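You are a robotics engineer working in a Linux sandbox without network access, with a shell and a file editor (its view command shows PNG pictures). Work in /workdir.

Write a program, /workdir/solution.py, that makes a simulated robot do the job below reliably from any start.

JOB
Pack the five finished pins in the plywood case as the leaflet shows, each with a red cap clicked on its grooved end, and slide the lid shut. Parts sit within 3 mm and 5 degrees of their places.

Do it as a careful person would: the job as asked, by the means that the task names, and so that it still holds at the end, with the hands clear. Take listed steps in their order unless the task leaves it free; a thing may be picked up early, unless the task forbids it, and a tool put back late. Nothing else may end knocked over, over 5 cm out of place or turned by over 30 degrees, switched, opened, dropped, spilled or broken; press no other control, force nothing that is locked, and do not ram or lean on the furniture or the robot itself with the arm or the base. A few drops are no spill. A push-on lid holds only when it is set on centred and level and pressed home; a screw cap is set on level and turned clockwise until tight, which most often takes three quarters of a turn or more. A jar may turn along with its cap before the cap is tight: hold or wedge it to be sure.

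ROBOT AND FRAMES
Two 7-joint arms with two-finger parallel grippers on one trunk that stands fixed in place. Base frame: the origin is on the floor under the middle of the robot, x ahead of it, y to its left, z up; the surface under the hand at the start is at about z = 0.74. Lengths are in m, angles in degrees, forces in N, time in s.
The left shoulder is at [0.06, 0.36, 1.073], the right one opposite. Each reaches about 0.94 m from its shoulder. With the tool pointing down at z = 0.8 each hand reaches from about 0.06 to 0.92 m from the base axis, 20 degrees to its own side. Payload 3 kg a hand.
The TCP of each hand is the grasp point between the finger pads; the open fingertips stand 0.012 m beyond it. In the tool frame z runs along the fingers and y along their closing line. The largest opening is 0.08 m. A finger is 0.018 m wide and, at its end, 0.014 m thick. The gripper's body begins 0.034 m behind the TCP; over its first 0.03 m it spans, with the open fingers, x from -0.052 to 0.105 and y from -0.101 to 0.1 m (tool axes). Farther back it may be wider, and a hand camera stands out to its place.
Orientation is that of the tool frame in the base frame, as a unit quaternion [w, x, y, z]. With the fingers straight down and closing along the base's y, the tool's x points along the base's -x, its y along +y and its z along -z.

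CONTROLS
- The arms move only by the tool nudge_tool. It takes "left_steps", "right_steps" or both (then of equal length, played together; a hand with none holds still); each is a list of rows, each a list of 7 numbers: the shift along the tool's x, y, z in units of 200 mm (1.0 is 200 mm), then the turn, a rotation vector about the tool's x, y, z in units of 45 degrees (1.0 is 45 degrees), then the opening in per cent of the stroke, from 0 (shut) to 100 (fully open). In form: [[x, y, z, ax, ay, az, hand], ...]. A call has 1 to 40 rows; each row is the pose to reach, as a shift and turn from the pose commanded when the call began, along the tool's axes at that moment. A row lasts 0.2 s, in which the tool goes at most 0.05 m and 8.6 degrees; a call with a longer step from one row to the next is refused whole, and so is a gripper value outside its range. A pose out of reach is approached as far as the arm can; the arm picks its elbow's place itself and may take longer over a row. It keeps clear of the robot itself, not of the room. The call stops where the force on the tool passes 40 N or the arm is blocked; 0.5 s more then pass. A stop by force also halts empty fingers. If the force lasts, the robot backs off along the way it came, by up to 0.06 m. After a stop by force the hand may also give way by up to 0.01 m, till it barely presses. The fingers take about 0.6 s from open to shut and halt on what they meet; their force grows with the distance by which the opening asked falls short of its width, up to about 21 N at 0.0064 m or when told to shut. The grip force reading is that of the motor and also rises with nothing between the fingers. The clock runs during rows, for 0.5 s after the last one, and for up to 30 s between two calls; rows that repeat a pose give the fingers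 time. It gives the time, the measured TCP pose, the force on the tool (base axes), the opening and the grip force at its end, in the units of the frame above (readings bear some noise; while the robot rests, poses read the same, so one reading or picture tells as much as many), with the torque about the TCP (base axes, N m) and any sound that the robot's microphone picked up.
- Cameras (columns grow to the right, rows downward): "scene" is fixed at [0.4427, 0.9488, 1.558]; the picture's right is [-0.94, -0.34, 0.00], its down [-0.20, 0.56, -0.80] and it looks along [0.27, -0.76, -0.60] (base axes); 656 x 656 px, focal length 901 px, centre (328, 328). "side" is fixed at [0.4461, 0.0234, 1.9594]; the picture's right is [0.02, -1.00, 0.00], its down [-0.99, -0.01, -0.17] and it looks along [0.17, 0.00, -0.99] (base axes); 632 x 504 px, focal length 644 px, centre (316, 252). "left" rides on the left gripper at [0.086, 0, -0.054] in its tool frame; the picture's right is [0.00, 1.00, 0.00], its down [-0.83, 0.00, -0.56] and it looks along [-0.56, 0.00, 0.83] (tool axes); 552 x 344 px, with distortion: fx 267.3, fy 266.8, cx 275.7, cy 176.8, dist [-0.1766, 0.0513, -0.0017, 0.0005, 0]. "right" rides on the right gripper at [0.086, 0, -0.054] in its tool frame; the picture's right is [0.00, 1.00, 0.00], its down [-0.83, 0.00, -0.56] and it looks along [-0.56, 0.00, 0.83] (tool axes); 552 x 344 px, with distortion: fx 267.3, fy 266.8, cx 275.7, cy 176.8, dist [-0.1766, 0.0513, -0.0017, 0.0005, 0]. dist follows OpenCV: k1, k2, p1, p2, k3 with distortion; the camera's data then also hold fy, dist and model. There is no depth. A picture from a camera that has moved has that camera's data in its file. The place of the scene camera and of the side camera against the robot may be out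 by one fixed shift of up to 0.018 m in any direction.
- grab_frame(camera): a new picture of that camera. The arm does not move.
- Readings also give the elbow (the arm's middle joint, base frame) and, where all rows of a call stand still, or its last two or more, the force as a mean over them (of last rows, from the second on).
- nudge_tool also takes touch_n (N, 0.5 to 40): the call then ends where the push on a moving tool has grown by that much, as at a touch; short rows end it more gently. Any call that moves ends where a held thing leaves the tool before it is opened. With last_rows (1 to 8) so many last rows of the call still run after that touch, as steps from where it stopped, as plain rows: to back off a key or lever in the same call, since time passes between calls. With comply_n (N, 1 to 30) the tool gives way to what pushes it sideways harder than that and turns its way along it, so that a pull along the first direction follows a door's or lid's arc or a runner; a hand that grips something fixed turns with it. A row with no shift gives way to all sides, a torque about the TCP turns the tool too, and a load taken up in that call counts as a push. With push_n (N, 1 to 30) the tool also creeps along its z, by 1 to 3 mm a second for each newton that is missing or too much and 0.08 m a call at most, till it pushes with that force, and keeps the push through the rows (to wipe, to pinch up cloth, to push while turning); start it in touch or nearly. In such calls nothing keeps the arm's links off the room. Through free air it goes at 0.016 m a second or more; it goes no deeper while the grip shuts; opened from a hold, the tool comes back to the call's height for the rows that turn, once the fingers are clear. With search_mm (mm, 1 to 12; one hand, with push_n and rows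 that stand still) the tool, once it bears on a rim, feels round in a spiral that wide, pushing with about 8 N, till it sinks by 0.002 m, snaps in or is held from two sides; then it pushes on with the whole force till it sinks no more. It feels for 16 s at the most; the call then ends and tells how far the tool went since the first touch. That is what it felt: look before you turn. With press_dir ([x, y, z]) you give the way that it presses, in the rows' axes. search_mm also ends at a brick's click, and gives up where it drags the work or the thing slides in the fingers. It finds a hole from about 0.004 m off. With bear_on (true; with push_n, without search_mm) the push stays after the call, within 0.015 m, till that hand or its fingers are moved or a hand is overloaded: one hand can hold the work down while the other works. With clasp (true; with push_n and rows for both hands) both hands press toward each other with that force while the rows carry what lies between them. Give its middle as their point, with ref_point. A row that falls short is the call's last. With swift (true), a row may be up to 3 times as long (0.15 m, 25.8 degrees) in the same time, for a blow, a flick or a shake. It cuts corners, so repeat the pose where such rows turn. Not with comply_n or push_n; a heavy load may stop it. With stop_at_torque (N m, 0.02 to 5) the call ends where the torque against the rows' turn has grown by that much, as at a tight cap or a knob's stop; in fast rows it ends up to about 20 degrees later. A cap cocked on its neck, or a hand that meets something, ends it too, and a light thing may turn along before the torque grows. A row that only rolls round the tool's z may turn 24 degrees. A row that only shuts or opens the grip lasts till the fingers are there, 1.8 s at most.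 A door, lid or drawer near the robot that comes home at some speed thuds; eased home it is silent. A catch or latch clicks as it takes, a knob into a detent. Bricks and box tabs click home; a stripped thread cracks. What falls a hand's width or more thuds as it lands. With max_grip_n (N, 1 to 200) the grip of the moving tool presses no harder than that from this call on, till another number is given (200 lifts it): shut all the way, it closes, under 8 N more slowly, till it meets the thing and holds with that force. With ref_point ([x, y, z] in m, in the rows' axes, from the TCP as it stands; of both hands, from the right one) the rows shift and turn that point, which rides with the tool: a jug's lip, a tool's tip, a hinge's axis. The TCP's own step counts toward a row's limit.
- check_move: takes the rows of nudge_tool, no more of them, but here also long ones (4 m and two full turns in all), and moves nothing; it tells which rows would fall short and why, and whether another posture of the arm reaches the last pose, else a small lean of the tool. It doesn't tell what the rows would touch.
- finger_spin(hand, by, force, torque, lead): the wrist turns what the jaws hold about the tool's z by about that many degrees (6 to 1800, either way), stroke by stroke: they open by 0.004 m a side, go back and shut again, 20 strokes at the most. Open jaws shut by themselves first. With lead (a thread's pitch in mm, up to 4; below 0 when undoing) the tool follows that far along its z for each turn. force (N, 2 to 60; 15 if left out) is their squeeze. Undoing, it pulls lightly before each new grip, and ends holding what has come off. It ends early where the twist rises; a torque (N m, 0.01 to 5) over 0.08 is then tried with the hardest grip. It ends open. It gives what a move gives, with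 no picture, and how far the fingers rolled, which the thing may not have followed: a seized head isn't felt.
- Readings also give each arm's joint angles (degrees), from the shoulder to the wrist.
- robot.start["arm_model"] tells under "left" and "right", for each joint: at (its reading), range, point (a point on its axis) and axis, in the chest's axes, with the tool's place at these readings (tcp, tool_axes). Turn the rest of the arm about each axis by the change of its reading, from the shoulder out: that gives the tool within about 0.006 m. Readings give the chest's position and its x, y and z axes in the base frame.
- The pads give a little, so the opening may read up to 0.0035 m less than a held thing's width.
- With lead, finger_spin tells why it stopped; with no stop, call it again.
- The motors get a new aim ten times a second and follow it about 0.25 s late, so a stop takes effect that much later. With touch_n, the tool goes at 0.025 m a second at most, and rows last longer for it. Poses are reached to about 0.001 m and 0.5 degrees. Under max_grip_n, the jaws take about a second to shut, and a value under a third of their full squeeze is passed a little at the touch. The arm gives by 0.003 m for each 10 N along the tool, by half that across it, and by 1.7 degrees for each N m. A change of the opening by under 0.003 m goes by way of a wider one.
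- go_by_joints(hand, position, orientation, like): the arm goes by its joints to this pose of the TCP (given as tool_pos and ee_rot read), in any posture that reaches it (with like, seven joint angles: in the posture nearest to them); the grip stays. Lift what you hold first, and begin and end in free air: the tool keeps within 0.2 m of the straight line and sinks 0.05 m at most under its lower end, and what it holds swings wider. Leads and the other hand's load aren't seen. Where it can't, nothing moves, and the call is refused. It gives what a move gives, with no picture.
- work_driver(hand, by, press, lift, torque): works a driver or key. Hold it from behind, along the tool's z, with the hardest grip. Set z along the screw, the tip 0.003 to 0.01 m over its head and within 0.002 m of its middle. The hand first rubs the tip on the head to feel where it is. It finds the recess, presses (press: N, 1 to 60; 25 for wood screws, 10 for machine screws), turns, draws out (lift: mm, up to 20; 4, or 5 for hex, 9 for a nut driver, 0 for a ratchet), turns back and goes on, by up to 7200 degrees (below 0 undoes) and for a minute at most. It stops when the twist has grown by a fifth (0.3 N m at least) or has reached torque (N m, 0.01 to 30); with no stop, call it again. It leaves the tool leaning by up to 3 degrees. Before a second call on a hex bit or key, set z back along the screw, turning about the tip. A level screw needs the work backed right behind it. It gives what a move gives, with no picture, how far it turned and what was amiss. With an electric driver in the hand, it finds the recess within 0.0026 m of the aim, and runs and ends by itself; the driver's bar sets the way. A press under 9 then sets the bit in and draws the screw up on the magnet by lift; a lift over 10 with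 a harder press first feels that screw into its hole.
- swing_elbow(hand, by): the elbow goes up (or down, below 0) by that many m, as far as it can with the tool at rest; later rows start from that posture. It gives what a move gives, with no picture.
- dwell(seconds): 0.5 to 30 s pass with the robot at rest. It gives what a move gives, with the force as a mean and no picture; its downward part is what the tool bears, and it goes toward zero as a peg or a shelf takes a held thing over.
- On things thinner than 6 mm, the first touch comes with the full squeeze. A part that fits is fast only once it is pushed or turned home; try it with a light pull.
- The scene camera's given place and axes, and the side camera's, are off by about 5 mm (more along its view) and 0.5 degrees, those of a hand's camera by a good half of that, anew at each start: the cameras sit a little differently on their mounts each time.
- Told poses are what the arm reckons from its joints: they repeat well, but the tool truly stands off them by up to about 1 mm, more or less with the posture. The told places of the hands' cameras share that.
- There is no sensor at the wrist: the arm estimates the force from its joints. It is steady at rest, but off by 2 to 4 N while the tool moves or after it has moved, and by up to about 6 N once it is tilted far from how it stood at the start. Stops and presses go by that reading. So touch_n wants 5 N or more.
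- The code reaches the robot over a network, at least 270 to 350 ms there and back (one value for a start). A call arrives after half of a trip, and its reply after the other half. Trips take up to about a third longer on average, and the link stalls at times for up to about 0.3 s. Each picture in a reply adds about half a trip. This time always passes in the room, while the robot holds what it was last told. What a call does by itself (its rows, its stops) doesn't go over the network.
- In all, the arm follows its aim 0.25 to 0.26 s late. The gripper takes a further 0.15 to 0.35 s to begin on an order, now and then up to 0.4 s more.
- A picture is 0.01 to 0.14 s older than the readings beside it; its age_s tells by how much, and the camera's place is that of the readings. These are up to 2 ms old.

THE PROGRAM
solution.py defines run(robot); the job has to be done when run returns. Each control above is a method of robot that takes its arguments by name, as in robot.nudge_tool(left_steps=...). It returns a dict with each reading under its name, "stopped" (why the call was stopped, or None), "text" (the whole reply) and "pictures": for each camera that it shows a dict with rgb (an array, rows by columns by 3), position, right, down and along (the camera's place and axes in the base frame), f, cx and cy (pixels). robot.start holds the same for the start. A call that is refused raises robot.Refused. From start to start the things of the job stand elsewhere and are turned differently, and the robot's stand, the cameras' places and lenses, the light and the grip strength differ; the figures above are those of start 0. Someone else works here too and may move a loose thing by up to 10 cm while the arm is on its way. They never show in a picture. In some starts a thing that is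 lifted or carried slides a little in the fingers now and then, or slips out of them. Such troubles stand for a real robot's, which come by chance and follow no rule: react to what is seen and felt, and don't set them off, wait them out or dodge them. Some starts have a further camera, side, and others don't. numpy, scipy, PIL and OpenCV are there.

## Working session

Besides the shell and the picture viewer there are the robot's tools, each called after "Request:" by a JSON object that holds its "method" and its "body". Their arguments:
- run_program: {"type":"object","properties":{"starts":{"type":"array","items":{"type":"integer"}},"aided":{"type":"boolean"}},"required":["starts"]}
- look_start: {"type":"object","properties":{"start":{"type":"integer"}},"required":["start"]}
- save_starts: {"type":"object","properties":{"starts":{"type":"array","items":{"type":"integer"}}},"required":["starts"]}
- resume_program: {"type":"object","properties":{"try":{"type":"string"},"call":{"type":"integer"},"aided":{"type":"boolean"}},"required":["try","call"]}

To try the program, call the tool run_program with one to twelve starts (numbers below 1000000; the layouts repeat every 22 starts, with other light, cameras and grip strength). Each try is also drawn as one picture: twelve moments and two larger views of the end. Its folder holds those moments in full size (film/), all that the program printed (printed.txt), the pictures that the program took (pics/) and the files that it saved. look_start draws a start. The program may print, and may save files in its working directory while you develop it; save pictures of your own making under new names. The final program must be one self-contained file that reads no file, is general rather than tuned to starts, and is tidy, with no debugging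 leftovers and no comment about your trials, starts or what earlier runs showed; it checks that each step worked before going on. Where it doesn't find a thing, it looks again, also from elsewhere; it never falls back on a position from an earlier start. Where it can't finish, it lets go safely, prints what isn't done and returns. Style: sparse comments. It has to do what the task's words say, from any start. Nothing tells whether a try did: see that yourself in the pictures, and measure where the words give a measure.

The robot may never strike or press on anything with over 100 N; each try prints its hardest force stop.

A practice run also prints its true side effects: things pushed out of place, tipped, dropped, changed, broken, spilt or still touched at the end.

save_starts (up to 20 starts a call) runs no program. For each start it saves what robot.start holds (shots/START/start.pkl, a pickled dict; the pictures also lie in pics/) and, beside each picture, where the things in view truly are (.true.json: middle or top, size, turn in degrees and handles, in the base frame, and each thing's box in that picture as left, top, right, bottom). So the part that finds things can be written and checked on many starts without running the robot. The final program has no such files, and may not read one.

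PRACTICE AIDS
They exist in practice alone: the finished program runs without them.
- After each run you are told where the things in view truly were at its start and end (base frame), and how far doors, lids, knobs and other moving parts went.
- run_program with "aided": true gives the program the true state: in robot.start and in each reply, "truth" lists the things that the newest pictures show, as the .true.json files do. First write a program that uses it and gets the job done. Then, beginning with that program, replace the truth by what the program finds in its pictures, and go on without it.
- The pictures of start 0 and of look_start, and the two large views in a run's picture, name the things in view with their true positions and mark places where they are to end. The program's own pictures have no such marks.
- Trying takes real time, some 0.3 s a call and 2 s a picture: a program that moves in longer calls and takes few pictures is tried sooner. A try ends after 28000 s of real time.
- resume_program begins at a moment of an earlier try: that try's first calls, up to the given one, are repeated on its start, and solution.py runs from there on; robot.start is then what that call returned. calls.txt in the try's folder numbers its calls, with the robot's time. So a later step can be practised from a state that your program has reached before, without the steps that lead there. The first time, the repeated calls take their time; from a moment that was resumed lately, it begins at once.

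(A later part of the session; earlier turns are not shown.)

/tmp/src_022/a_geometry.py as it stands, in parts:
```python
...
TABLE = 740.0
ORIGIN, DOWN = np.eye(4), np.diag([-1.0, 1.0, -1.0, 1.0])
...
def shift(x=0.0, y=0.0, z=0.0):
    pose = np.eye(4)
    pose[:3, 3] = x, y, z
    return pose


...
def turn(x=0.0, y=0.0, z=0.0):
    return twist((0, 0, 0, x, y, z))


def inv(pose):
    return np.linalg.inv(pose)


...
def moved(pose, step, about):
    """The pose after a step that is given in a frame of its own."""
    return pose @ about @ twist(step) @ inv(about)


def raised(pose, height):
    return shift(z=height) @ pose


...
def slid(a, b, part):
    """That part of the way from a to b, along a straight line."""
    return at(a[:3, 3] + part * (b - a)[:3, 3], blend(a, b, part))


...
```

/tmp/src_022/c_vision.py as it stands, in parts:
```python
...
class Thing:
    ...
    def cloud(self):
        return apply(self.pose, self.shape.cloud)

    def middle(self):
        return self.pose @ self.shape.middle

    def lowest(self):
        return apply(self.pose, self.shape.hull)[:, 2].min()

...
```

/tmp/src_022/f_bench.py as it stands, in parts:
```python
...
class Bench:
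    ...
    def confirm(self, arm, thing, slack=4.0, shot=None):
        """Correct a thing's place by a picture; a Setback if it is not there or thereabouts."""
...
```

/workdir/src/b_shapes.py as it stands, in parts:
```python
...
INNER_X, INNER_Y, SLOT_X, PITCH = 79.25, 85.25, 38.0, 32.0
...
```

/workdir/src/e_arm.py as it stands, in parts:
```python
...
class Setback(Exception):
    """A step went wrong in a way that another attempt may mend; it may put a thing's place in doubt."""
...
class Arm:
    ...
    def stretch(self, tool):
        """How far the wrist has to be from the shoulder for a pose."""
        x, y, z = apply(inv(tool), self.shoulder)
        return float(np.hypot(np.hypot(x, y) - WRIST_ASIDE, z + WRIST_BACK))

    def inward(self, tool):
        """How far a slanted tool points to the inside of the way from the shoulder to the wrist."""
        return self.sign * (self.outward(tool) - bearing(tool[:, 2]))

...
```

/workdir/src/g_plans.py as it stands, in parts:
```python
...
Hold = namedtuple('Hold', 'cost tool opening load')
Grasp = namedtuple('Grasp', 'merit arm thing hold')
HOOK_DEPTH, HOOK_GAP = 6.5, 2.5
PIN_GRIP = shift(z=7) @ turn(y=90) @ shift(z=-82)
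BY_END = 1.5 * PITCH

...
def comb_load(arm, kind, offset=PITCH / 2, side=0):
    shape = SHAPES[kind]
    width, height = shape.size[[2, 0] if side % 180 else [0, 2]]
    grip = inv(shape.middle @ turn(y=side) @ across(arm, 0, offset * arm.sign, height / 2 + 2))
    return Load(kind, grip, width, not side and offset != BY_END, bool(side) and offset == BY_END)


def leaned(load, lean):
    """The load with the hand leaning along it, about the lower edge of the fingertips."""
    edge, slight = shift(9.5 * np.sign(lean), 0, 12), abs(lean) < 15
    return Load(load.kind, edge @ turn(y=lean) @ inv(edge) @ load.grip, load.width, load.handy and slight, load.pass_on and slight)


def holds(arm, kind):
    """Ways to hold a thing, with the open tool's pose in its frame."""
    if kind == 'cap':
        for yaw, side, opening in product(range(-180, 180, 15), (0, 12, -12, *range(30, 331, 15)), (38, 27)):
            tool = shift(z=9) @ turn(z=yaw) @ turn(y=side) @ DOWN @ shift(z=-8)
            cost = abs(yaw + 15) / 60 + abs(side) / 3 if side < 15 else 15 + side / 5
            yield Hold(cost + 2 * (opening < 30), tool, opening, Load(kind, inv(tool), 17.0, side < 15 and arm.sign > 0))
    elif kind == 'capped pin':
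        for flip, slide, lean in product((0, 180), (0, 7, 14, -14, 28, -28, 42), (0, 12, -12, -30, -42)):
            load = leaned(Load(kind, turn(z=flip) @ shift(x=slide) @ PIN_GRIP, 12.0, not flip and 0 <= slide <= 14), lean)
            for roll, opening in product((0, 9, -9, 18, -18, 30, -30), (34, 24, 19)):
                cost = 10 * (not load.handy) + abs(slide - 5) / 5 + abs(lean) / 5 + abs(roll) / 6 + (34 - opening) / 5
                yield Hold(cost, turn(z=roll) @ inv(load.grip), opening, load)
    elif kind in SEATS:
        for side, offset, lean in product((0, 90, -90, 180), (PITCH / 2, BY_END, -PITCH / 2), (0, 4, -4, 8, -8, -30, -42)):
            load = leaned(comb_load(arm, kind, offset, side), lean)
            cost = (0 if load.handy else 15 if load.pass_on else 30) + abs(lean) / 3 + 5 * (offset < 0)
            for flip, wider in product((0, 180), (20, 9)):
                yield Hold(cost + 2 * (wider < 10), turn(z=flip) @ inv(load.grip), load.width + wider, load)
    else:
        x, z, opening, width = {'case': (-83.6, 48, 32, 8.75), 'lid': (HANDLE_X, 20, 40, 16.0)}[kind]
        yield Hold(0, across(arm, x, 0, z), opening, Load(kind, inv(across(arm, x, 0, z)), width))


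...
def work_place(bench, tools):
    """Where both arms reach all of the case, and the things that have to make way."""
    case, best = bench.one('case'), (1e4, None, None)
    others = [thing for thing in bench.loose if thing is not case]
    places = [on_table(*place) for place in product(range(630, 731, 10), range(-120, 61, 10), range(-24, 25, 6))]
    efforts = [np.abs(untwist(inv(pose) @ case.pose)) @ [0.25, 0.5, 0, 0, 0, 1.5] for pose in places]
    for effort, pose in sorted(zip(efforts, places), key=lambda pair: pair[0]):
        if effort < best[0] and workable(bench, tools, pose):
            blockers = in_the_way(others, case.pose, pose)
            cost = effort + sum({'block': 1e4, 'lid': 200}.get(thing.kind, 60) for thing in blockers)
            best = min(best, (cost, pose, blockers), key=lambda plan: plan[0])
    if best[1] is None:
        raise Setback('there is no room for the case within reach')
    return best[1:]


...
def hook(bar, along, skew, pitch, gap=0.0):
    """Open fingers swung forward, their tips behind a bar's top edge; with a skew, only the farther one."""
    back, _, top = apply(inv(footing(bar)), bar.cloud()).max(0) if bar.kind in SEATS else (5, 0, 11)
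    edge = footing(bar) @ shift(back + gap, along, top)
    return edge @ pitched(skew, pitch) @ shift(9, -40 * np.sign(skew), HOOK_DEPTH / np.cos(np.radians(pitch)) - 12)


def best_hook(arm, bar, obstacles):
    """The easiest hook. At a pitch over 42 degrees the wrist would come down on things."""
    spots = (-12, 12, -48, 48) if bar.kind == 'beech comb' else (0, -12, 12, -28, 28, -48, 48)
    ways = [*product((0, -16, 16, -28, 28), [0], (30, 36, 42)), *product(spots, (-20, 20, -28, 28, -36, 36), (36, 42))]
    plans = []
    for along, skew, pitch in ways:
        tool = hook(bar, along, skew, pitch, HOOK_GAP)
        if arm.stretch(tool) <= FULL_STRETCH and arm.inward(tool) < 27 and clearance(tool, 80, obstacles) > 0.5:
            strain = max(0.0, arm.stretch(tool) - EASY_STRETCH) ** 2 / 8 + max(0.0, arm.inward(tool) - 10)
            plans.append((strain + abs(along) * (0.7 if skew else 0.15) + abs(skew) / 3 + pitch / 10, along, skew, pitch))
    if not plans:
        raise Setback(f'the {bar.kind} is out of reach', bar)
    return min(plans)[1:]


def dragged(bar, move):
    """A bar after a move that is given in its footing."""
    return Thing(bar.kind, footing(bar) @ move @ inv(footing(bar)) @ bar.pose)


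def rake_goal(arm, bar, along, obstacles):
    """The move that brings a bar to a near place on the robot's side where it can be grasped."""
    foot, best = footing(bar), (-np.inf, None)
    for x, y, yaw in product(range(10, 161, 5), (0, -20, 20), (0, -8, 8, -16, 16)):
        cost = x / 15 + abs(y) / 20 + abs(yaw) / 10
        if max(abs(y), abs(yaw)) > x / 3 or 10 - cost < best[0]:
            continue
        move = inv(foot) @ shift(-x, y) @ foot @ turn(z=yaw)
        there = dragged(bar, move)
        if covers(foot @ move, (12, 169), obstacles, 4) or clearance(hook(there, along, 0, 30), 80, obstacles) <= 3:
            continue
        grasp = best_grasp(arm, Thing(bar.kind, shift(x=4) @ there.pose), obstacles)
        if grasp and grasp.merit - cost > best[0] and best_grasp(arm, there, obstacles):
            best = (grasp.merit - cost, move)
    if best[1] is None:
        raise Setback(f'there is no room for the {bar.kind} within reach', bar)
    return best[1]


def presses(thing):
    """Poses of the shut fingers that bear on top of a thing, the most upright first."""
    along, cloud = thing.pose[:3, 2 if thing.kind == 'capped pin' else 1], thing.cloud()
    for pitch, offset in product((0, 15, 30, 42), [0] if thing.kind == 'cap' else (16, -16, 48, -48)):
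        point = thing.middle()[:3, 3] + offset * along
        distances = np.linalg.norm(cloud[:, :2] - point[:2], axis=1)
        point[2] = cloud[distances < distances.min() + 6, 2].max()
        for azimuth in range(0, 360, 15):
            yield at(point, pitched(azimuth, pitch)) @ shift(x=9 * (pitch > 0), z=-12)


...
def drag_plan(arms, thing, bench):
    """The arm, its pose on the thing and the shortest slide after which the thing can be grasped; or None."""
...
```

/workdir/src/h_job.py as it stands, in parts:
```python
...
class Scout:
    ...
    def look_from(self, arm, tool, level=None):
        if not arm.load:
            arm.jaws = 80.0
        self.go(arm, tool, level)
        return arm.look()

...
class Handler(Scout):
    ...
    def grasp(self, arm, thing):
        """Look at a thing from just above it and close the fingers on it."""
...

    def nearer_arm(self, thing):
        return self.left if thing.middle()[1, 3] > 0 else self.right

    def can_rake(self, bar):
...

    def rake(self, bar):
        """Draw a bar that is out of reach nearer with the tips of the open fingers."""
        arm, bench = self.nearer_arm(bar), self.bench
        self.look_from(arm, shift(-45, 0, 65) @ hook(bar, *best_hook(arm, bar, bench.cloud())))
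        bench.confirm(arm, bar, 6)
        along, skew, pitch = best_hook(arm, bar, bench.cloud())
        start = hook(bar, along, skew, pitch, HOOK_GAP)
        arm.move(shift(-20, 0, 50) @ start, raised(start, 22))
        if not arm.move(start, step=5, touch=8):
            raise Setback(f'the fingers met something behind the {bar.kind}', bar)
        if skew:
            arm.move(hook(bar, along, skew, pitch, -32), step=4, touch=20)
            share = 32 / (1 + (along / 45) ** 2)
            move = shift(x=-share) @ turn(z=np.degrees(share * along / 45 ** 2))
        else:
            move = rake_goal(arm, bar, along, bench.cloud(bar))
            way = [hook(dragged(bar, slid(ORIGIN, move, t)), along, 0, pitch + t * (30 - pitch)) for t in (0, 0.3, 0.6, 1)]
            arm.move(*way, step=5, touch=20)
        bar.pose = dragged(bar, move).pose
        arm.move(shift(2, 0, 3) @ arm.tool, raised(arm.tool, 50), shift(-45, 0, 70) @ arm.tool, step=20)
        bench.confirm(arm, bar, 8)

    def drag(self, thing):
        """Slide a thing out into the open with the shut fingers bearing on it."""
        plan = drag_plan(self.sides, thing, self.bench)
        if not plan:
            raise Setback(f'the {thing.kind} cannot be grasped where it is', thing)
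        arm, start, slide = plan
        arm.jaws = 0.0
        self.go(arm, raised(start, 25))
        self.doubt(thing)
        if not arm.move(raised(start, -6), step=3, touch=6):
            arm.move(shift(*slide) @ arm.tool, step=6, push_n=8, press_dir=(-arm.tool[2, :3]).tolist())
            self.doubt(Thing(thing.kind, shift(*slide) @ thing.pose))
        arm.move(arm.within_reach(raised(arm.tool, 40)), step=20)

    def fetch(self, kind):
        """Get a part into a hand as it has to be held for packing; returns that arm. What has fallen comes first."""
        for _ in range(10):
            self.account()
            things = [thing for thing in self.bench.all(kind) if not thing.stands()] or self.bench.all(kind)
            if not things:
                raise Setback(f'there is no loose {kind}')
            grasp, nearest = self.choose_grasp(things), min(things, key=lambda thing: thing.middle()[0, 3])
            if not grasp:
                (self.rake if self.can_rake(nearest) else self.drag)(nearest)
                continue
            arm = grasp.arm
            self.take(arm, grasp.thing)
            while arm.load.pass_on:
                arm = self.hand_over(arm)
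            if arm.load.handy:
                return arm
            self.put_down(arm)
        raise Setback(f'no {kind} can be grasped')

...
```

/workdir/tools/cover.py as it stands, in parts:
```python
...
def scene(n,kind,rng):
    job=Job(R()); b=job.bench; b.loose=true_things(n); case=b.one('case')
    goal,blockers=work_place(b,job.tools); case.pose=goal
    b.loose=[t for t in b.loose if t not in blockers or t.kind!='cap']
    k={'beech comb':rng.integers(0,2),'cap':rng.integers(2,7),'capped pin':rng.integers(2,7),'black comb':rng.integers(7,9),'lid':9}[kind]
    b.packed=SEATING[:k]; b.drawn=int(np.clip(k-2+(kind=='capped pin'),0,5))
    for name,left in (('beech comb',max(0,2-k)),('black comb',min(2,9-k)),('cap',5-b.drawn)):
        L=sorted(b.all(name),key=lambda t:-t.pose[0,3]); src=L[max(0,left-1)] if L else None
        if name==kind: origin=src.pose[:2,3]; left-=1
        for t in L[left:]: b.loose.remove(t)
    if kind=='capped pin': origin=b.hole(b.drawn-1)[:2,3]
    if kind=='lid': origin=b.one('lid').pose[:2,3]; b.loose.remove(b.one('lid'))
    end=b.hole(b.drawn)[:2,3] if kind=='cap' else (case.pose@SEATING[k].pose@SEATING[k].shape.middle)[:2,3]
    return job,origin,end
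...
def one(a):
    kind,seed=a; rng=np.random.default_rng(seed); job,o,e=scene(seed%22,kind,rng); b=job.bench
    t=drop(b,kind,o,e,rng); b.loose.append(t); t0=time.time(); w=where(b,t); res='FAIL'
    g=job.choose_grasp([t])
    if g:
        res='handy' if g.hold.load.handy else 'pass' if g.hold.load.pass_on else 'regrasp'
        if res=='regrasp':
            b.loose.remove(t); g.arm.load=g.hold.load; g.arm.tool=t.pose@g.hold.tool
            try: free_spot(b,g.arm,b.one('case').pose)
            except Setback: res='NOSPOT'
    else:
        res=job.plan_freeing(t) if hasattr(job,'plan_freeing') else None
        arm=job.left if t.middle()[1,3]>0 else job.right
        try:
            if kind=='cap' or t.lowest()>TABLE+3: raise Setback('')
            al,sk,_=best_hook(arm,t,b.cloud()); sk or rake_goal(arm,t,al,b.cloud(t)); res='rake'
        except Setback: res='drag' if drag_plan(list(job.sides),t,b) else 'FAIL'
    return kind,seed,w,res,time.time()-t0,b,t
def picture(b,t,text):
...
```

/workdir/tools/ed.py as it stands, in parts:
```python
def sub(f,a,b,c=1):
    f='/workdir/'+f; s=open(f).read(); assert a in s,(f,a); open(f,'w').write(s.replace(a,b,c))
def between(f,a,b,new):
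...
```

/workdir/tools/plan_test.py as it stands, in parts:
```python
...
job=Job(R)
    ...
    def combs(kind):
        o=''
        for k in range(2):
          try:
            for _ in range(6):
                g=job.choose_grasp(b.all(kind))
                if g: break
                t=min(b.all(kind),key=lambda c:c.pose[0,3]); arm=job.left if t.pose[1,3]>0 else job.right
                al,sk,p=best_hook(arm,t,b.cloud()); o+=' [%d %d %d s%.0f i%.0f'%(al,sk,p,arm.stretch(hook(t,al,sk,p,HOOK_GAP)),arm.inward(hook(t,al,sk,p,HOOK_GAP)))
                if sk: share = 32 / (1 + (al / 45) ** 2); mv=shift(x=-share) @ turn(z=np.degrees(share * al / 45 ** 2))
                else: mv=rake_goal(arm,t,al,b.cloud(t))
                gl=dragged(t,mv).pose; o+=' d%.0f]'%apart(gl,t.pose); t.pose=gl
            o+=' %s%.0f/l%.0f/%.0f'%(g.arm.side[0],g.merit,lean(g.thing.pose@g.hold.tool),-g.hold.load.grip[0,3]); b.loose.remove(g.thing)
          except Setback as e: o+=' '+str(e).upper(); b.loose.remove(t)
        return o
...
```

```bash
cd /workdir && ./py - <<'EOF'
from ed import *
sub('src/g_plans.py','''    if not plans:
        raise Setback(f'the {bar.kind} is out of reach', bar)
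    return min(plans)[1:]
''','''    return min(plans)[1:] if plans else None
''')
sub('src/g_plans.py','''"""The easiest hook. At a pitch''','''"""The easiest hook, or None. At a pitch''')
sub('src/g_plans.py','''    if best[1] is None:
        raise Setback(f'there is no room for the {bar.kind} within reach', bar)
    return best[1]
''','''    return best[1]


def rake_plan(arm, bar, bench):
    """The hook for a bar on the table and the move that the bar will make; or None."""
    hooked = bar.kind not in ('cap', 'lid') and bar.lowest() < TABLE + 3 and best_hook(arm, bar, bench.cloud())
    if not hooked:
        return None
    along, skew, _ = hooked
    share = SKEW_PULL / (1 + (along / 45) ** 2)
    move = shift(x=-share) @ turn(z=np.degrees(share * along / 45 ** 2)) if skew else rake_goal(arm, bar, along, bench.cloud(bar))
    return None if move is None else (*hooked, move)
''')
sub('src/g_plans.py','''where it can be grasped."""
    foot, best''','''where it can be grasped; or None."""
    foot, best''')
sub('src/g_plans.py','HOOK_DEPTH, HOOK_GAP = 6.5, 2.5','HOOK_DEPTH, HOOK_GAP, SKEW_PULL = 6.5, 2.5, 32.0')
between('src/h_job.py','    def nearer_arm(self, thing):','    def drag(self, thing):','''    def rake(self, bar):
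        """Draw a bar that is out of reach nearer with the tips of the open fingers. False if there is no way."""
        arm, bench = self.left if bar.middle()[1, 3] > 0 else self.right, self.bench
        plan = rake_plan(arm, bar, bench)
        if plan:
            self.look_from(arm, shift(-45, 0, 65) @ hook(bar, *plan[:3]))
            bench.confirm(arm, bar, 6)
            plan = rake_plan(arm, bar, bench)
        if not plan:
            return False
        along, skew, pitch, move = plan
        start = hook(bar, along, skew, pitch, HOOK_GAP)
        arm.move(shift(-20, 0, 50) @ start, raised(start, 22))
        if not arm.move(start, step=5, touch=8):
            raise Setback(f'the fingers met something behind the {bar.kind}', bar)
        if skew:
            arm.move(hook(bar, along, skew, pitch, -SKEW_PULL), step=4, touch=20)
        else:
            way = [hook(dragged(bar, slid(ORIGIN, move, t)), along, 0, pitch + t * (30 - pitch)) for t in (0, 0.3, 0.6, 1)]
            arm.move(*way, step=5, touch=20)
        bar.pose = dragged(bar, move).pose
        arm.move(shift(2, 0, 3) @ arm.tool, raised(arm.tool, 50), shift(-45, 0, 70) @ arm.tool, step=20)
        bench.confirm(arm, bar, 8)
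        return True

''')
sub('src/h_job.py','''                (self.rake if self.can_rake(nearest) else self.drag)(nearest)
''','''                if not self.rake(nearest):
                    self.drag(nearest)
''')
between('tools/cover.py',"        res=job.plan_freeing","    return kind,seed,w",'''        arm=job.left if t.middle()[1,3]>0 else job.right
        res='rake' if rake_plan(arm,t,b) else 'drag' if drag_plan(list(job.sides),t,b) else 'FAIL'
''')
sub('tools/cover.py',"src=L[max(0,left-1)] if L else None","src=L[min(len(L)-1,max(0,left-1))] if L else None")
between('tools/plan_test.py',"                al,sk,p=best_hook","                gl=dragged","""                pl=rake_plan(arm,t,b)
                if not pl: raise Setback('norake')
                al,sk,p,mv=pl; o+=' [%d %d %d s%.0f i%.0f'%(al,sk,p,arm.stretch(hook(t,al,sk,p,HOOK_GAP)),arm.inward(hook(t,al,sk,p,HOOK_GAP)))
""")
EOF
tools/build.sh; time ./py tools/plan_test.py; cat tools/dev.py 2>/dev/null | head -40; cat py
```

```text
1961 solution.py
0 [792 -37  -6]->[670 -60  -6]  r9/l4/15 [-28 0 42 s695 i-12 d85] r10/l0/16 | l10 l10 l10 l10 l9 | [0 0 30 s658 i-10 d25] l0/l0/16 [0 0 36 s690 i-15 d78] l10/l0/16 lid 10 2s
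1 [751  -5 -15]->[670 -70   0]  r10/l0/16 [0 0 30 s652 i-13 d20] r10/l0/16 | l10 l10 l10 l10 l9 | l-23/l8/46 [-12 36 42 s704 i-25 d30] [0 20 42 s694 i7 d32] [0 20 36 s671 i9 d32] l5/l4/15 lid 10 1s
2 [750 -29   8]->[690 -30   6]  r10/l0/16 [0 0 30 s676 i-0 d50] r10/l0/16 | l10 l10 l10 l10 l5 | [0 0 30 s654 i-5 d25] l5/l0/16 [0 36 42 s702 i-23 d32] [0 0 36 s690 i16 d60] l8/l0/16 lid 10 2s
3 [785 -41   5]->[680 -50   6]  r10/l0/16 [0 0 30 s669 i8 d45] r10/l0/16 | l10 l10 l10 l10 l10 | l-22/l4/47 [0 0 30 s692 i-16 d50] l7/l4/15 lid 10 1s
4 [780 -31   4]->[680 -50   6]  r10/l0/16 [0 0 42 s691 i24 d80] r10/l0/16 | l10 l10 l10 l10 l4 | [0 0 30 s655 i-10 d25] l8/l0/16 [28 0 42 s691 i-33 d70] l9/l4/15 lid 10 1s
5 [755 -14   8]->[680 -40  18]  r10/l0/16 [0 0 30 s692 i-11 d60] r10/l0/16 | l10 l10 l9 l9 l9 | [0 0 30 s648 i-4 d160] l8/l0/16 [0 0 42 s695 i-11 d78] l9/l4/16 lid 10 2s
6 [798 -45   1]->[690 -40   0]  r10/l0/16 [0 0 42 s696 i-27 d75] r10/l0/16 | l10 l10 l9 l10 l9 | [0 0 30 s658 i-7 d161] l10/l0/16 [28 0 42 s702 i-35 d73] l3/l4/15 lid 10 3s
7 [754   6   8]->[700   0   6]  [0 0 30 s639 i2 d10] r10/l0/16 [0 0 30 s690 i-10 d60] r10/l0/16 | l10 l10 l10 l9 l0 | [0 0 30 s646 i-10 d10] l1/l0/16 [28 0 42 s694 i-21 d63] l3/l8/15 lid 10 3s
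8 [780 -42   9]->[670 -60  12]  r10/l0/16 [0 0 36 s694 i-5 d75] r10/l0/16 | l10 l10 l10 l9 l9 | [0 0 30 s661 i-20 d20] l-31/l0/48 [0 0 36 s691 i-13 d63] l1/l0/16 lid 10 2s
9 [832   0  -1]->[700 -20   0] ['cap'] 4>134  r10/l0/16 r-21/l4/47 | l10 l10 l10 l10 l10 | l7/l8/15 [0 0 36 s688 i-7 d70] l10/l0/16 lid 10 2s
10 [791 -32   0]->[690 -40   0]  r10/l0/16 [0 0 36 s687 i-32 d55] r10/l0/16 | l10 l10 l10 l10 l10 | l10/l0/16 [28 20 42 s709 i-30 d23] [28 0 42 s696 i-31 d85] l10/l0/16 lid 10 1s
11 [789 -21 -16]->[680 -50   6]  r10/l0/16 [0 0 30 s647 i-8 d15] r10/l0/16 | l10 l10 l10 l10 l9 | [0 0 30 s654 i-13 d20] l8/l0/16 [0 20 42 s701 i-36 d32] [0 0 36 s690 i-16 d63] l5/l0/16 lid 10 2s
12 [755 -26  -7]->[690 -30  -6]  r10/l0/16 [0 0 30 s690 i5 d60] r10/l0/16 | l10 l10 l10 l9 l6 | l9/l0/16 [16 0 42 s693 i-20 d73] l8/l0/16 lid 10 2s
13 [787 -19 -31]->[680 -50   0]  r10/l0/16 [0 0 30 s681 i-2 d55] r10/l0/16 | l10 l10 l10 l9 l4 | l10/l0/16 [0 0 30 s665 i-1 d35] l10/l0/16 lid 10 1s
14 [781 -22 -28]->[700   0 -24] ['cap'] 10>51  r10/l0/16 [12 -36 42 s704 i-33 d30] [0 0 42 s691 i20 d70] r10/l0/16 | l10 l10 l10 l10 l9 | [0 0 30 s657 i-10 d25] l10/l0/16 [0 20 42 s691 i-19 d32] [0 0 30 s683 i2 d55] l10/l0/16 lid 10 1s
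15 [752  -9  -3]->[680 -40  18]  r10/l0/16 [0 0 30 s671 i19 d35] r10/l0/16 | l10 l10 l10 l9 l0 | l10/l0/16 [0 0 30 s668 i-3 d40] l10/l0/16 lid 10 2s
16 [793 -28 -22]->[700  10 -24]  r10/l0/16 [0 0 36 s694 i-34 d60] r10/l0/16 | l10 l10 l10 l10 l10 | l10/l0/16 [0 20 42 s694 i-25 d32] [0 0 30 s688 i-5 d60] l10/l0/16 lid 10 1s
17 [809 -49   1]->[660 -70   6] ['beech comb'] -0>293NOSTAND  r10/l4/16 r10/l0/16 | l10 l10 l10 l10 l9 | l7/l4/16 [0 0 30 s693 i-16 d60] l10/l0/16 lid 10 2s
18 [777 -28  -9]->[680 -30 -12]  r10/l0/16 r-35/l30/-8 | l10 l10 l10 l10 l10 | l-23/l8/46 [12 20 42 s702 i-41 d30] [0 0 42 s695 i-34 d55] l5/l8/15 lid 10 1s
19 [763 -44   8]->[680 -50   6] ['cap'] 10>96  r10/l0/16 [-12 -20 42 s698 i-27 d30] [0 0 36 s690 i-19 d65] r10/l0/16 | l10 l10 l10 l9 l9 | l10/l0/16 [16 0 42 s695 i-20 d70] l7/l4/15 lid 10 3s
20 [753 -26 -20]->[690 -30   0]  r3/l0/16 [0 0 30 s651 i-7 d20] r10/l0/16 | l10 l10 l10 l10 l10 | [0 0 30 s654 i-12 d160] l10/l0/16 [0 36 42 s710 i-32 d32] NORAKE lid 10 3s
21 [810 -49   1]->[660 -70   6] ['cap'] 10>47  r10/l0/16 [0 0 30 s654 i13 d20] r10/l0/16 | l10 l10 l10 l9 l8 | [0 0 30 s654 i-10 d25] l8/l0/16 [0 0 42 s698 i-3 d85] l9/l0/16 lid 10 2s
import sys,json,glob,pickle,os,time
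sys.path.insert(0,'/workdir/tools')
_src=''.join(open(f).read() for f in sorted(glob.glob('/workdir/src/[a-z]_*.py')))
exec(compile(_src,'solution','exec'))
from montage import montage
np.set_printoptions(precision=2,suppress=True,linewidth=200)
NOM=np.eye(4); NOM[:3,3]=[86,0,-54]
def _nom():
    s=pickle.load(open('/workdir/shots/0/start.pkl','rb')); p=s['pictures']['right']
    tool=tpose(s,'right'); return inv(tool)@Shot(p,tool,80,np.eye(4)).told
def tpose(r,h):
    q=r[h+'_ee_rot']; T=shift(*1000*np.array(r[h+'_tool_pos'])); T[:3,:3]=Rotation.from_quat([*q[1:],q[0]]).as_matrix(); return T
NOM=_nom()
def shot_file(f,opening=80,mount=np.eye(4)):
    p=json.load(open(f.replace('.png','.json'))); p['rgb']=cv2.imread(f)[:,:,::-1].copy()
    return Shot(p,Shot.told_pose(p)@inv(NOM),opening,mount)
def shot_log(e,mount=np.eye(4)):
    t,h,x=e; return Shot(x['pictures'][h],tpose(x['reading'],h),1000*x['reading'][h+'_width'],mount)
def draw(shot,things,k=3,box=None,gamma=0.7,others=()):
    im=cv2.resize((255*(shot.lens['rgb'][:,:,::-1]/255.)**gamma).astype(np.uint8),None,fx=k,fy=k,interpolation=cv2.INTER_CUBIC)
    allp=[]
    for t in things:
        _,px,n,_,_=shot.outline(SHAPES[t.kind],t.pose,others); allp.append(px)
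        for q in px: cv2.circle(im,tuple(int(z) for z in ((q+0.5)*k-0.5).round()),1 if k>2 else 0,(255,255,0),-1)
        if len(px) and box is None: cv2.putText(im,'%s %.2f'%(t.kind[:5],t.score),tuple(int(z) for z in px.min(0)*k),0,0.45,(0,255,255),1)
    if box=='auto':
        a=np.concatenate(allp); box=[*np.maximum(a.min(0)-10,0).astype(int),*(a.max(0)+10).astype(int)]
    return im if box is None else im[box[1]*k:box[3]*k,box[0]*k:box[2]*k]
def show(p): return np.r_[p[:3,3]-[0,0,TABLE],untwist(p)[3:]]
def tile(ims,out,cols):
    H=max(i.shape[0] for i in ims);W=max(i.shape[1] for i in ims)
    ims=[np.pad(i,((0,H-i.shape[0]),(0,W-i.shape[1]),(0,0))) for i in ims]
    while len(ims)%cols: ims.append(np.zeros_like(ims[0]))
    cv2.imwrite(out,np.vstack([np.hstack(ims[i:i+cols]) for i in range(0,len(ims),cols)]))
def run_shots(d):
    L=pickle.load(open(d+'/log.pkl','rb')); fs=[f for f in sorted(glob.glob(d+'/pics/*.png'),key=lambda f:int(os.path.basename(f).split('_')[0])) if not os.path.basename(f).startswith('000')]
    fs=fs[len(fs)-len(L):] if len(fs)>=len(L) else fs
    out=[]
    for e,f in zip(L,fs):
        e=dict(e); e['file']=f; out.append(e)
#!/bin/bash
PYTHONPATH=$PYTHONPATH:/workdir/tools OMP_NUM_THREADS=1 OPENBLAS_NUM_THREADS=1 exec python3 "$@"
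real	0m38.250s
user	0m36.802s
sys	0m0.126s
```

```bash
cd /workdir && diff /tmp/src_022/g_plans.py src/g_plans.py; sed -n '/def fetch/,/def bring_case/p' /tmp/src_022/h_job.py
```

```text
5c5
< HOOK_DEPTH, HOOK_GAP = 6.5, 2.5
---
> HOOK_DEPTH, HOOK_GAP, SKEW_PULL = 6.5, 2.5, 32.0
18c18,25
<     return Load(kind, inv(shape.middle @ turn(y=side) @ across(arm, 0, offset * arm.sign, height / 2 + 2)), width, side)
---
>     grip = inv(shape.middle @ turn(y=side) @ across(arm, 0, offset * arm.sign, height / 2 + 2))
>     return Load(kind, grip, width, not side and offset != BY_END, bool(side) and offset == BY_END)
> 
> 
> def leaned(load, lean):
>     """The load with the hand leaning along it, about the lower edge of the fingertips."""
>     edge, slight = shift(9.5 * np.sign(lean), 0, 12), abs(lean) < 15
>     return Load(load.kind, edge @ turn(y=lean) @ inv(edge) @ load.grip, load.width, load.handy and slight, load.pass_on and slight)
27c34
<             yield Hold(cost + 2 * (opening < 30), tool, opening, Load(kind, inv(tool), 17.0, side))
---
>             yield Hold(cost + 2 * (opening < 30), tool, opening, Load(kind, inv(tool), 17.0, side < 15 and arm.sign > 0))
29,32c36,40
<         for flip, slide, pitch, roll, opening in product((0, 180), (0, 7, 14), (0, 12, -12), range(-27, 28, 9), (34, 24, 19)):
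<             grip = shift(z=7) @ turn(y=pitch) @ turn(z=flip) @ shift(x=slide, z=-7) @ PIN_GRIP
<             cost = flip / 90 + slide / 10 + abs(pitch) / 3 + abs(roll) / 6 + (34 - opening) / 5
<             yield Hold(cost, turn(z=roll) @ inv(grip), opening, Load(kind, grip, 12.0))
---
>         for flip, slide, lean in product((0, 180), (0, 7, 14, -14, 28, -28, 42), (0, 12, -12, -30, -42)):
>             load = leaned(Load(kind, turn(z=flip) @ shift(x=slide) @ PIN_GRIP, 12.0, not flip and 0 <= slide <= 14), lean)
>             for roll, opening in product((0, 9, -9, 18, -18, 30, -30), (34, 24, 19)):
>                 cost = 10 * (not load.handy) + abs(slide - 5) / 5 + abs(lean) / 5 + abs(roll) / 6 + (34 - opening) / 5
>                 yield Hold(cost, turn(z=roll) @ inv(load.grip), opening, load)
34,39c42,46
<         for side, offset in product((0, 90, -90, 180), (PITCH / 2, BY_END, -PITCH / 2)):
<             load = comb_load(arm, kind, offset, side)
<             cost = 15 + 15 * (offset != BY_END) if side else abs(offset - PITCH / 2) / 6
<             for flip, lean, wider in product((0, 180), (0, 4, -4, 8, -8), (20, 9)):
<                 tool = turn(z=flip) @ inv(load.grip) @ moved(ORIGIN, (0, 0, 0, lean, 0, 0), shift(z=8))
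<                 yield Hold(cost + abs(lean) / 3 + 2 * (wider < 10), tool, load.width + wider, load)
---
>         for side, offset, lean in product((0, 90, -90, 180), (PITCH / 2, BY_END, -PITCH / 2), (0, 4, -4, 8, -8, -30, -42)):
>             load = leaned(comb_load(arm, kind, offset, side), lean)
>             cost = (0 if load.handy else 15 if load.pass_on else 30) + abs(lean) / 3 + 5 * (offset < 0)
>             for flip, wider in product((0, 180), (20, 9)):
>                 yield Hold(cost + 2 * (wider < 10), turn(z=flip) @ inv(load.grip), load.width + wider, load)
115c122
<             cost = 20 * np.degrees(np.arccos(pose[2, 2].clip(-1, 1))) + (0 if load.from_top() else 2 * abs(azimuth))
---
>             cost = 20 * np.degrees(np.arccos(pose[2, 2].clip(-1, 1))) + (0 if pitch < 15 else 2 * abs(azimuth))
137c144
<                 and (tool[2, 2] < -0.8 or spot[0] < 610) and arm.reaches(tool, EASY_STRETCH)
---
>                 and (tool[2, 2] < -0.7 or spot[0] < 610) and arm.reaches(tool, EASY_STRETCH)
170c177
<     """The easiest hook. At a pitch over 42 degrees the wrist would come down on things."""
---
>     """The easiest hook, or None. At a pitch over 42 degrees the wrist would come down on things."""
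179,181c186
<     if not plans:
<         raise Setback(f'the {bar.kind} is out of reach', bar)
<     return min(plans)[1:]
---
>     return min(plans)[1:] if plans else None
190c195
<     """The move that brings a bar to a near place on the robot's side where it can be grasped."""
---
>     """The move that brings a bar to a near place on the robot's side where it can be grasped; or None."""
203,204d207
<     if best[1] is None:
<         raise Setback(f'there is no room for the {bar.kind} within reach', bar)
205a209,259
> 
> 
> def rake_plan(arm, bar, bench):
>     """The hook for a bar on the table and the move that the bar will make; or None."""
>     hooked = bar.kind not in ('cap', 'lid') and bar.lowest() < TABLE + 3 and best_hook(arm, bar, bench.cloud())
>     if not hooked:
>         return None
>     along, skew, _ = hooked
>     share = SKEW_PULL / (1 + (along / 45) ** 2)
>     move = shift(x=-share) @ turn(z=np.degrees(share * along / 45 ** 2)) if skew else rake_goal(arm, bar, along, bench.cloud(bar))
>     return None if move is None else (*hooked, move)
> 
> 
> def presses(thing):
>     """Poses of the shut fingers that bear on top of a thing, the most upright first."""
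>     along, cloud = thing.pose[:3, 2 if thing.kind == 'capped pin' else 1], thing.cloud()
>     for pitch, offset in product((0, 15, 30, 42), [0] if thing.kind == 'cap' else (16, -16, 48, -48)):
>         point = thing.middle()[:3, 3] + offset * along
>         distances = np.linalg.norm(cloud[:, :2] - point[:2], axis=1)
>         point[2] = cloud[distances < distances.min() + 6, 2].max()
>         for azimuth in range(0, 360, 15):
>             yield at(point, pitched(azimuth, pitch)) @ shift(x=9 * (pitch > 0), z=-12)
> 
> 
> def free_run(thing, way, others):
>     """How far a thing can slide that way before it meets another or nears the table's edge."""
>     steps, sky = np.arange(0, 241, 5), np.array([0, 0, 1e5])
>     points = thing.cloud() + [0, 0, 3] + steps[:, None, None] * way
>     points = points.reshape(-1, 3)
>     under = np.any([other.shape.hides(apply(inv(other.pose), points), sky @ other.pose[:3, :3]) for other in others], axis=0)
>     hindered = (under | ~over_the_table(points, -30)).reshape(len(steps), -1).sum(1)
>     return steps[np.argmax(np.r_[hindered[1:] > np.minimum.accumulate(hindered)[:-1], True])]
> 
> 
> def drag_plan(arms, thing, bench):
>     """The arm, its pose on the thing and the shortest slide after which the thing can be grasped; or None."""
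>     obstacles, others, slides = bench.cloud(thing), bench.around(thing), []
>     starts = [(arm, tool) for tool in presses(thing) for arm in arms
>               if arm.reaches(tool, FULL_STRETCH - 4) and clearance(tool, 0, obstacles) > 1.5]
>     rolls = thing.shape.turned and abs(thing.pose[2, 2]) < 0.9
>     for angle in bearing(thing.pose[:, 2]) + np.array([0, 180, 15, -15, 165, 195]) if rolls else range(0, 360, 15):
>         way = turn(z=angle)[:3, 0]
>         slides += [(length, way) for length in range(15, free_run(thing, way, others) - 4, 15)]
>     for length, way in sorted(slides, key=lambda slide: slide[0]) if starts else ():
>         places = [Thing(thing.kind, shift(*(length - back) * way) @ thing.pose) for back in (0, 8)]
>         if any(all(best_grasp(arm, place, obstacles) for place in places) for arm in arms):
>             for arm, tool in starts:
>                 stations = [shift(*part * length * way) @ tool for part in np.linspace(1, 0, length // 15, endpoint=False)]
>                 if all(arm.reaches(pose, FULL_STRETCH - 4) and clearance(pose, 0, obstacles) > 1.5 for pose in stations):
>                     return arm, tool, length * way
>     return None
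    def fetch(self, kind):
        """Get a part into a hand as it has to be held for packing; returns that arm. What has fallen comes first."""
        for _ in range(10):
            self.account()
            things = [thing for thing in self.bench.all(kind) if not thing.stands()] or self.bench.all(kind)
            if not things:
                raise Setback(f'there is no loose {kind}')
            grasp, nearest = self.choose_grasp(things), min(things, key=lambda thing: thing.middle()[0, 3])
            if not grasp:
                if kind in ('cap', 'lid') or nearest.lowest() > TABLE + 3:
                    raise Setback(f'the {kind} cannot be grasped where it is', nearest)
                self.rake(nearest)
                continue
            arm = grasp.arm
            self.take(arm, grasp.thing)
            while arm.load.by_end() and not arm.load.from_top():
                arm = self.hand_over(arm)
            if arm.load.from_top() and not arm.load.by_end() and (kind != 'cap' or arm is self.left):
                return arm
            self.put_down(arm)
        raise Setback(f'no {kind} can be grasped')

    def bring_case(self):
```

```bash
cd /workdir && ./py - <<'EOF'
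from ed import *
between('src/g_plans.py',"        for side, offset, lean in product((0, 90, -90, 180)","    else:\n        x, z, opening",'''        for side, offset, lean in product((0, 90, -90, 180), (PITCH / 2, BY_END, -PITCH / 2), (0, -30, -42)):
            load = leaned(comb_load(arm, kind, offset, side), lean)
            cost = AWKWARD - lean / 5 if lean else 15 + 15 * (offset != BY_END) if side else abs(offset - PITCH / 2) / 6
            for flip, roll, wider in product((0, 180), (0, 4, -4, 8, -8), (20, 9)):
                tool = turn(z=flip) @ inv(load.grip) @ moved(ORIGIN, (0, 0, 0, roll, 0, 0), shift(z=8))
                yield Hold(cost + abs(roll) / 3 + 2 * (wider < 10), tool, load.width + wider, load)
''')
sub('src/g_plans.py','BY_END = 1.5 * PITCH','BY_END, AWKWARD = 1.5 * PITCH, 40.0')
sub('src/h_job.py','''            if not grasp:
                if not self.rake(nearest):
                    self.drag(nearest)
                continue
''','''            if (not grasp or grasp.hold.cost > AWKWARD) and self.rake(nearest):
                continue
            if not grasp:
                self.drag(nearest)
                continue
''')
sub('tools/plan_test.py','if g: break','if g and g.hold.cost<AWKWARD: break')
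sub('tools/cover.py',"    if g:\n","    if g and not (g.hold.cost>AWKWARD and rake_plan(job.left if t.middle()[1,3]>0 else job.right,t,b)):\n")
EOF
tools/build.sh; time ./py tools/plan_test.py | cut -c1-250
```

```text
1963 solution.py
0 [792 -37  -6]->[670 -60  -6]  r9/l4/16 [-28 0 42 s695 i-12 d85] r10/l0/16 | l10 l10 l10 l10 l9 | l-2/l8/16 [0 0 36 s690 i-15 d68] l9/l4/16 lid 10 1s
1 [751  -5 -15]->[670 -70   0]  r10/l0/16 r9/l4/16 | l10 l10 l10 l10 l9 | l7/l4/16 [-12 36 42 s704 i-25 d30] [0 20 42 s694 i7 d32] l-3/l8/48 lid 10 1s
2 [750 -29   8]->[690 -30   6]  r10/l0/16 [0 0 30 s676 i-0 d50] r10/l0/16 | l10 l10 l10 l10 l5 | l4/l8/16 [0 36 42 s702 i-23 d32] [0 0 36 s690 i16 d55] l9/l4/16 lid 10 1s
3 [785 -41   5]->[680 -50   6]  r10/l0/16 [0 0 30 s669 i8 d45] r10/l0/16 | l10 l10 l10 l10 l10 | l7/l4/16 [0 0 30 s692 i-16 d45] l9/l4/16 lid 10 0s
4 [780 -31   4]->[680 -50   6]  r10/l0/16 [0 0 42 s691 i24 d80] r10/l0/16 | l10 l10 l10 l10 l4 | l4/l8/16 [28 0 42 s691 i-33 d65] l9/l4/16 lid 10 1s
5 [755 -14   8]->[680 -40  18]  r10/l0/16 [0 0 30 s692 i-11 d60] r10/l0/16 | l10 l10 l9 l9 l9 | l5/l4/16 [0 0 42 s695 i-11 d65] l9/l4/16 lid 10 1s
6 [798 -45   1]->[690 -40   0]  r10/l0/16 [0 0 42 s696 i-27 d75] r10/l0/16 | l10 l10 l9 l10 l9 | l2/l8/16 [28 0 42 s702 i-35 d68] l2/l8/16 lid 10 1s
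7 [754   6   8]->[700   0   6]  r9/l4/16 [0 0 30 s690 i-10 d60] r10/l0/16 | l10 l10 l10 l9 l0 | l6/l4/16 [28 0 42 s694 i-21 d60] l2/l8/16 lid 10 3s
8 [780 -42   9]->[670 -60  12]  r10/l0/16 [0 0 36 s694 i-5 d75] r10/l0/16 | l10 l10 l10 l9 l9 | l2/l8/16 [0 0 36 s691 i-13 d45] l2/l8/16 lid 10 1s
9 [832   0  -1]->[700 -20   0] ['cap'] 4>134  r10/l0/16 r9/l4/16 | l10 l10 l10 l10 l10 | l9/l4/16 [0 0 36 s688 i-7 d70] l10/l0/16 lid 10 1s
10 [791 -32   0]->[690 -40   0]  r10/l0/16 [0 0 36 s687 i-32 d55] r10/l0/16 | l10 l10 l10 l10 l10 | l10/l0/16 [28 20 42 s709 i-30 d23] [28 0 42 s696 i-31 d85] l10/l0/16 lid 10 1s
11 [789 -21 -16]->[680 -50   6]  r10/l0/16 r9/l4/16 | l10 l10 l10 l10 l9 | l4/l8/16 [0 20 42 s701 i-36 d32] [0 0 36 s690 i-16 d55] l3/l4/16 lid 10 2s
12 [755 -26  -7]->[690 -30  -6]  r10/l0/16 [0 0 30 s690 i5 d60] r10/l0/16 | l10 l10 l10 l9 l6 | l9/l0/16 [16 0 42 s693 i-20 d65] l9/l4/16 lid 10 1s
13 [787 -19 -31]->[680 -50   0]  r10/l0/16 [0 0 30 s681 i-2 d55] r10/l0/16 | l10 l10 l10 l9 l4 | l10/l0/16 [0 0 30 s665 i-1 d35] l10/l0/16 lid 10 1s
14 [781 -22 -28]->[700   0 -24] ['cap'] 10>51  r10/l0/16 [12 -36 42 s704 i-33 d30] [0 0 42 s691 i20 d70] r10/l0/16 | l10 l10 l10 l10 l9 | l4/l8/16 [0 20 42 s691 i-19 d32] [0 0 30 s683 i2 d55] l10/l0/16 lid 10 1s
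15 [752  -9  -3]->[680 -40  18]  r10/l0/16 r2/l8/48 | l10 l10 l10 l9 l0 | l10/l0/16 [0 0 30 s668 i-3 d40] l10/l0/16 lid 10 2s
16 [793 -28 -22]->[700  10 -24]  r10/l0/16 [0 0 36 s694 i-34 d60] r10/l0/16 | l10 l10 l10 l10 l10 | l10/l0/16 [0 20 42 s694 i-25 d32] [0 0 30 s688 i-5 d60] l10/l0/16 lid 10 0s
17 [809 -49   1]->[660 -70   6] ['beech comb'] 5>294  r10/l0/16 r10/l0/16 | l10 l10 l10 l10 l9 | l3/l0/-16 [0 0 30 s693 i-16 d60] l10/l0/16 lid 10 2s
18 [777 -28  -9]->[680 -30 -12]  r10/l0/16 r2/l8/48 | l10 l10 l10 l10 l10 | l7/l4/16 [12 20 42 s702 i-41 d30] [0 0 42 s695 i-34 d55] l7/l4/16 lid 10 1s
19 [763 -44   8]->[680 -50   6] ['cap'] 10>96  r10/l0/16 [-12 -20 42 s698 i-27 d30] [0 0 36 s690 i-19 d65] r10/l0/16 | l10 l10 l10 l9 l9 | l10/l0/16 [16 0 42 s695 i-20 d65] l8/l4/16 lid 10 2s
20 [753 -26 -20]->[690 -30   0]  r3/l0/16 r7/l8/16 | l10 l10 l10 l10 l10 | l-6/l4/48 [0 36 42 s710 i-32 d32] [0 0 42 s692 i8 d50] l2/l8/16 lid 10 2s
21 [810 -49   1]->[660 -70   6] ['cap'] 10>47  r10/l0/16 r7/l8/16 | l10 l10 l10 l9 l8 | l4/l8/16 [0 0 42 s698 i-3 d85] l9/l0/16 lid 10 2s
real	0m30.351s
user	0m28.129s
sys	0m0.115s
```

```bash
cd /workdir && cp -r src /tmp/src_023 && time ./py tools/cover.py 44
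```

```text
beech comb {'rake': 3, 'pass': 28, 'regrasp': 3, 'handy': 7, 'drag': 3} bad: {} max 7s
cap {'regrasp': 27, 'handy': 7, 'FAIL': 6, 'drag': 4} bad: {'block': 3, 'table': 3} max 1s
capped pin {'regrasp': 8, 'handy': 32, 'rake': 1, 'drag': 2, 'FAIL': 1} bad: {'block': 1} max 21s
black comb {'rake': 6, 'handy': 6, 'pass': 26, 'FAIL': 1, 'regrasp': 4, 'drag': 1} bad: {'table': 1} max 5s
real	1m35.486s
user	3m2.090s
sys	0m2.054s
```

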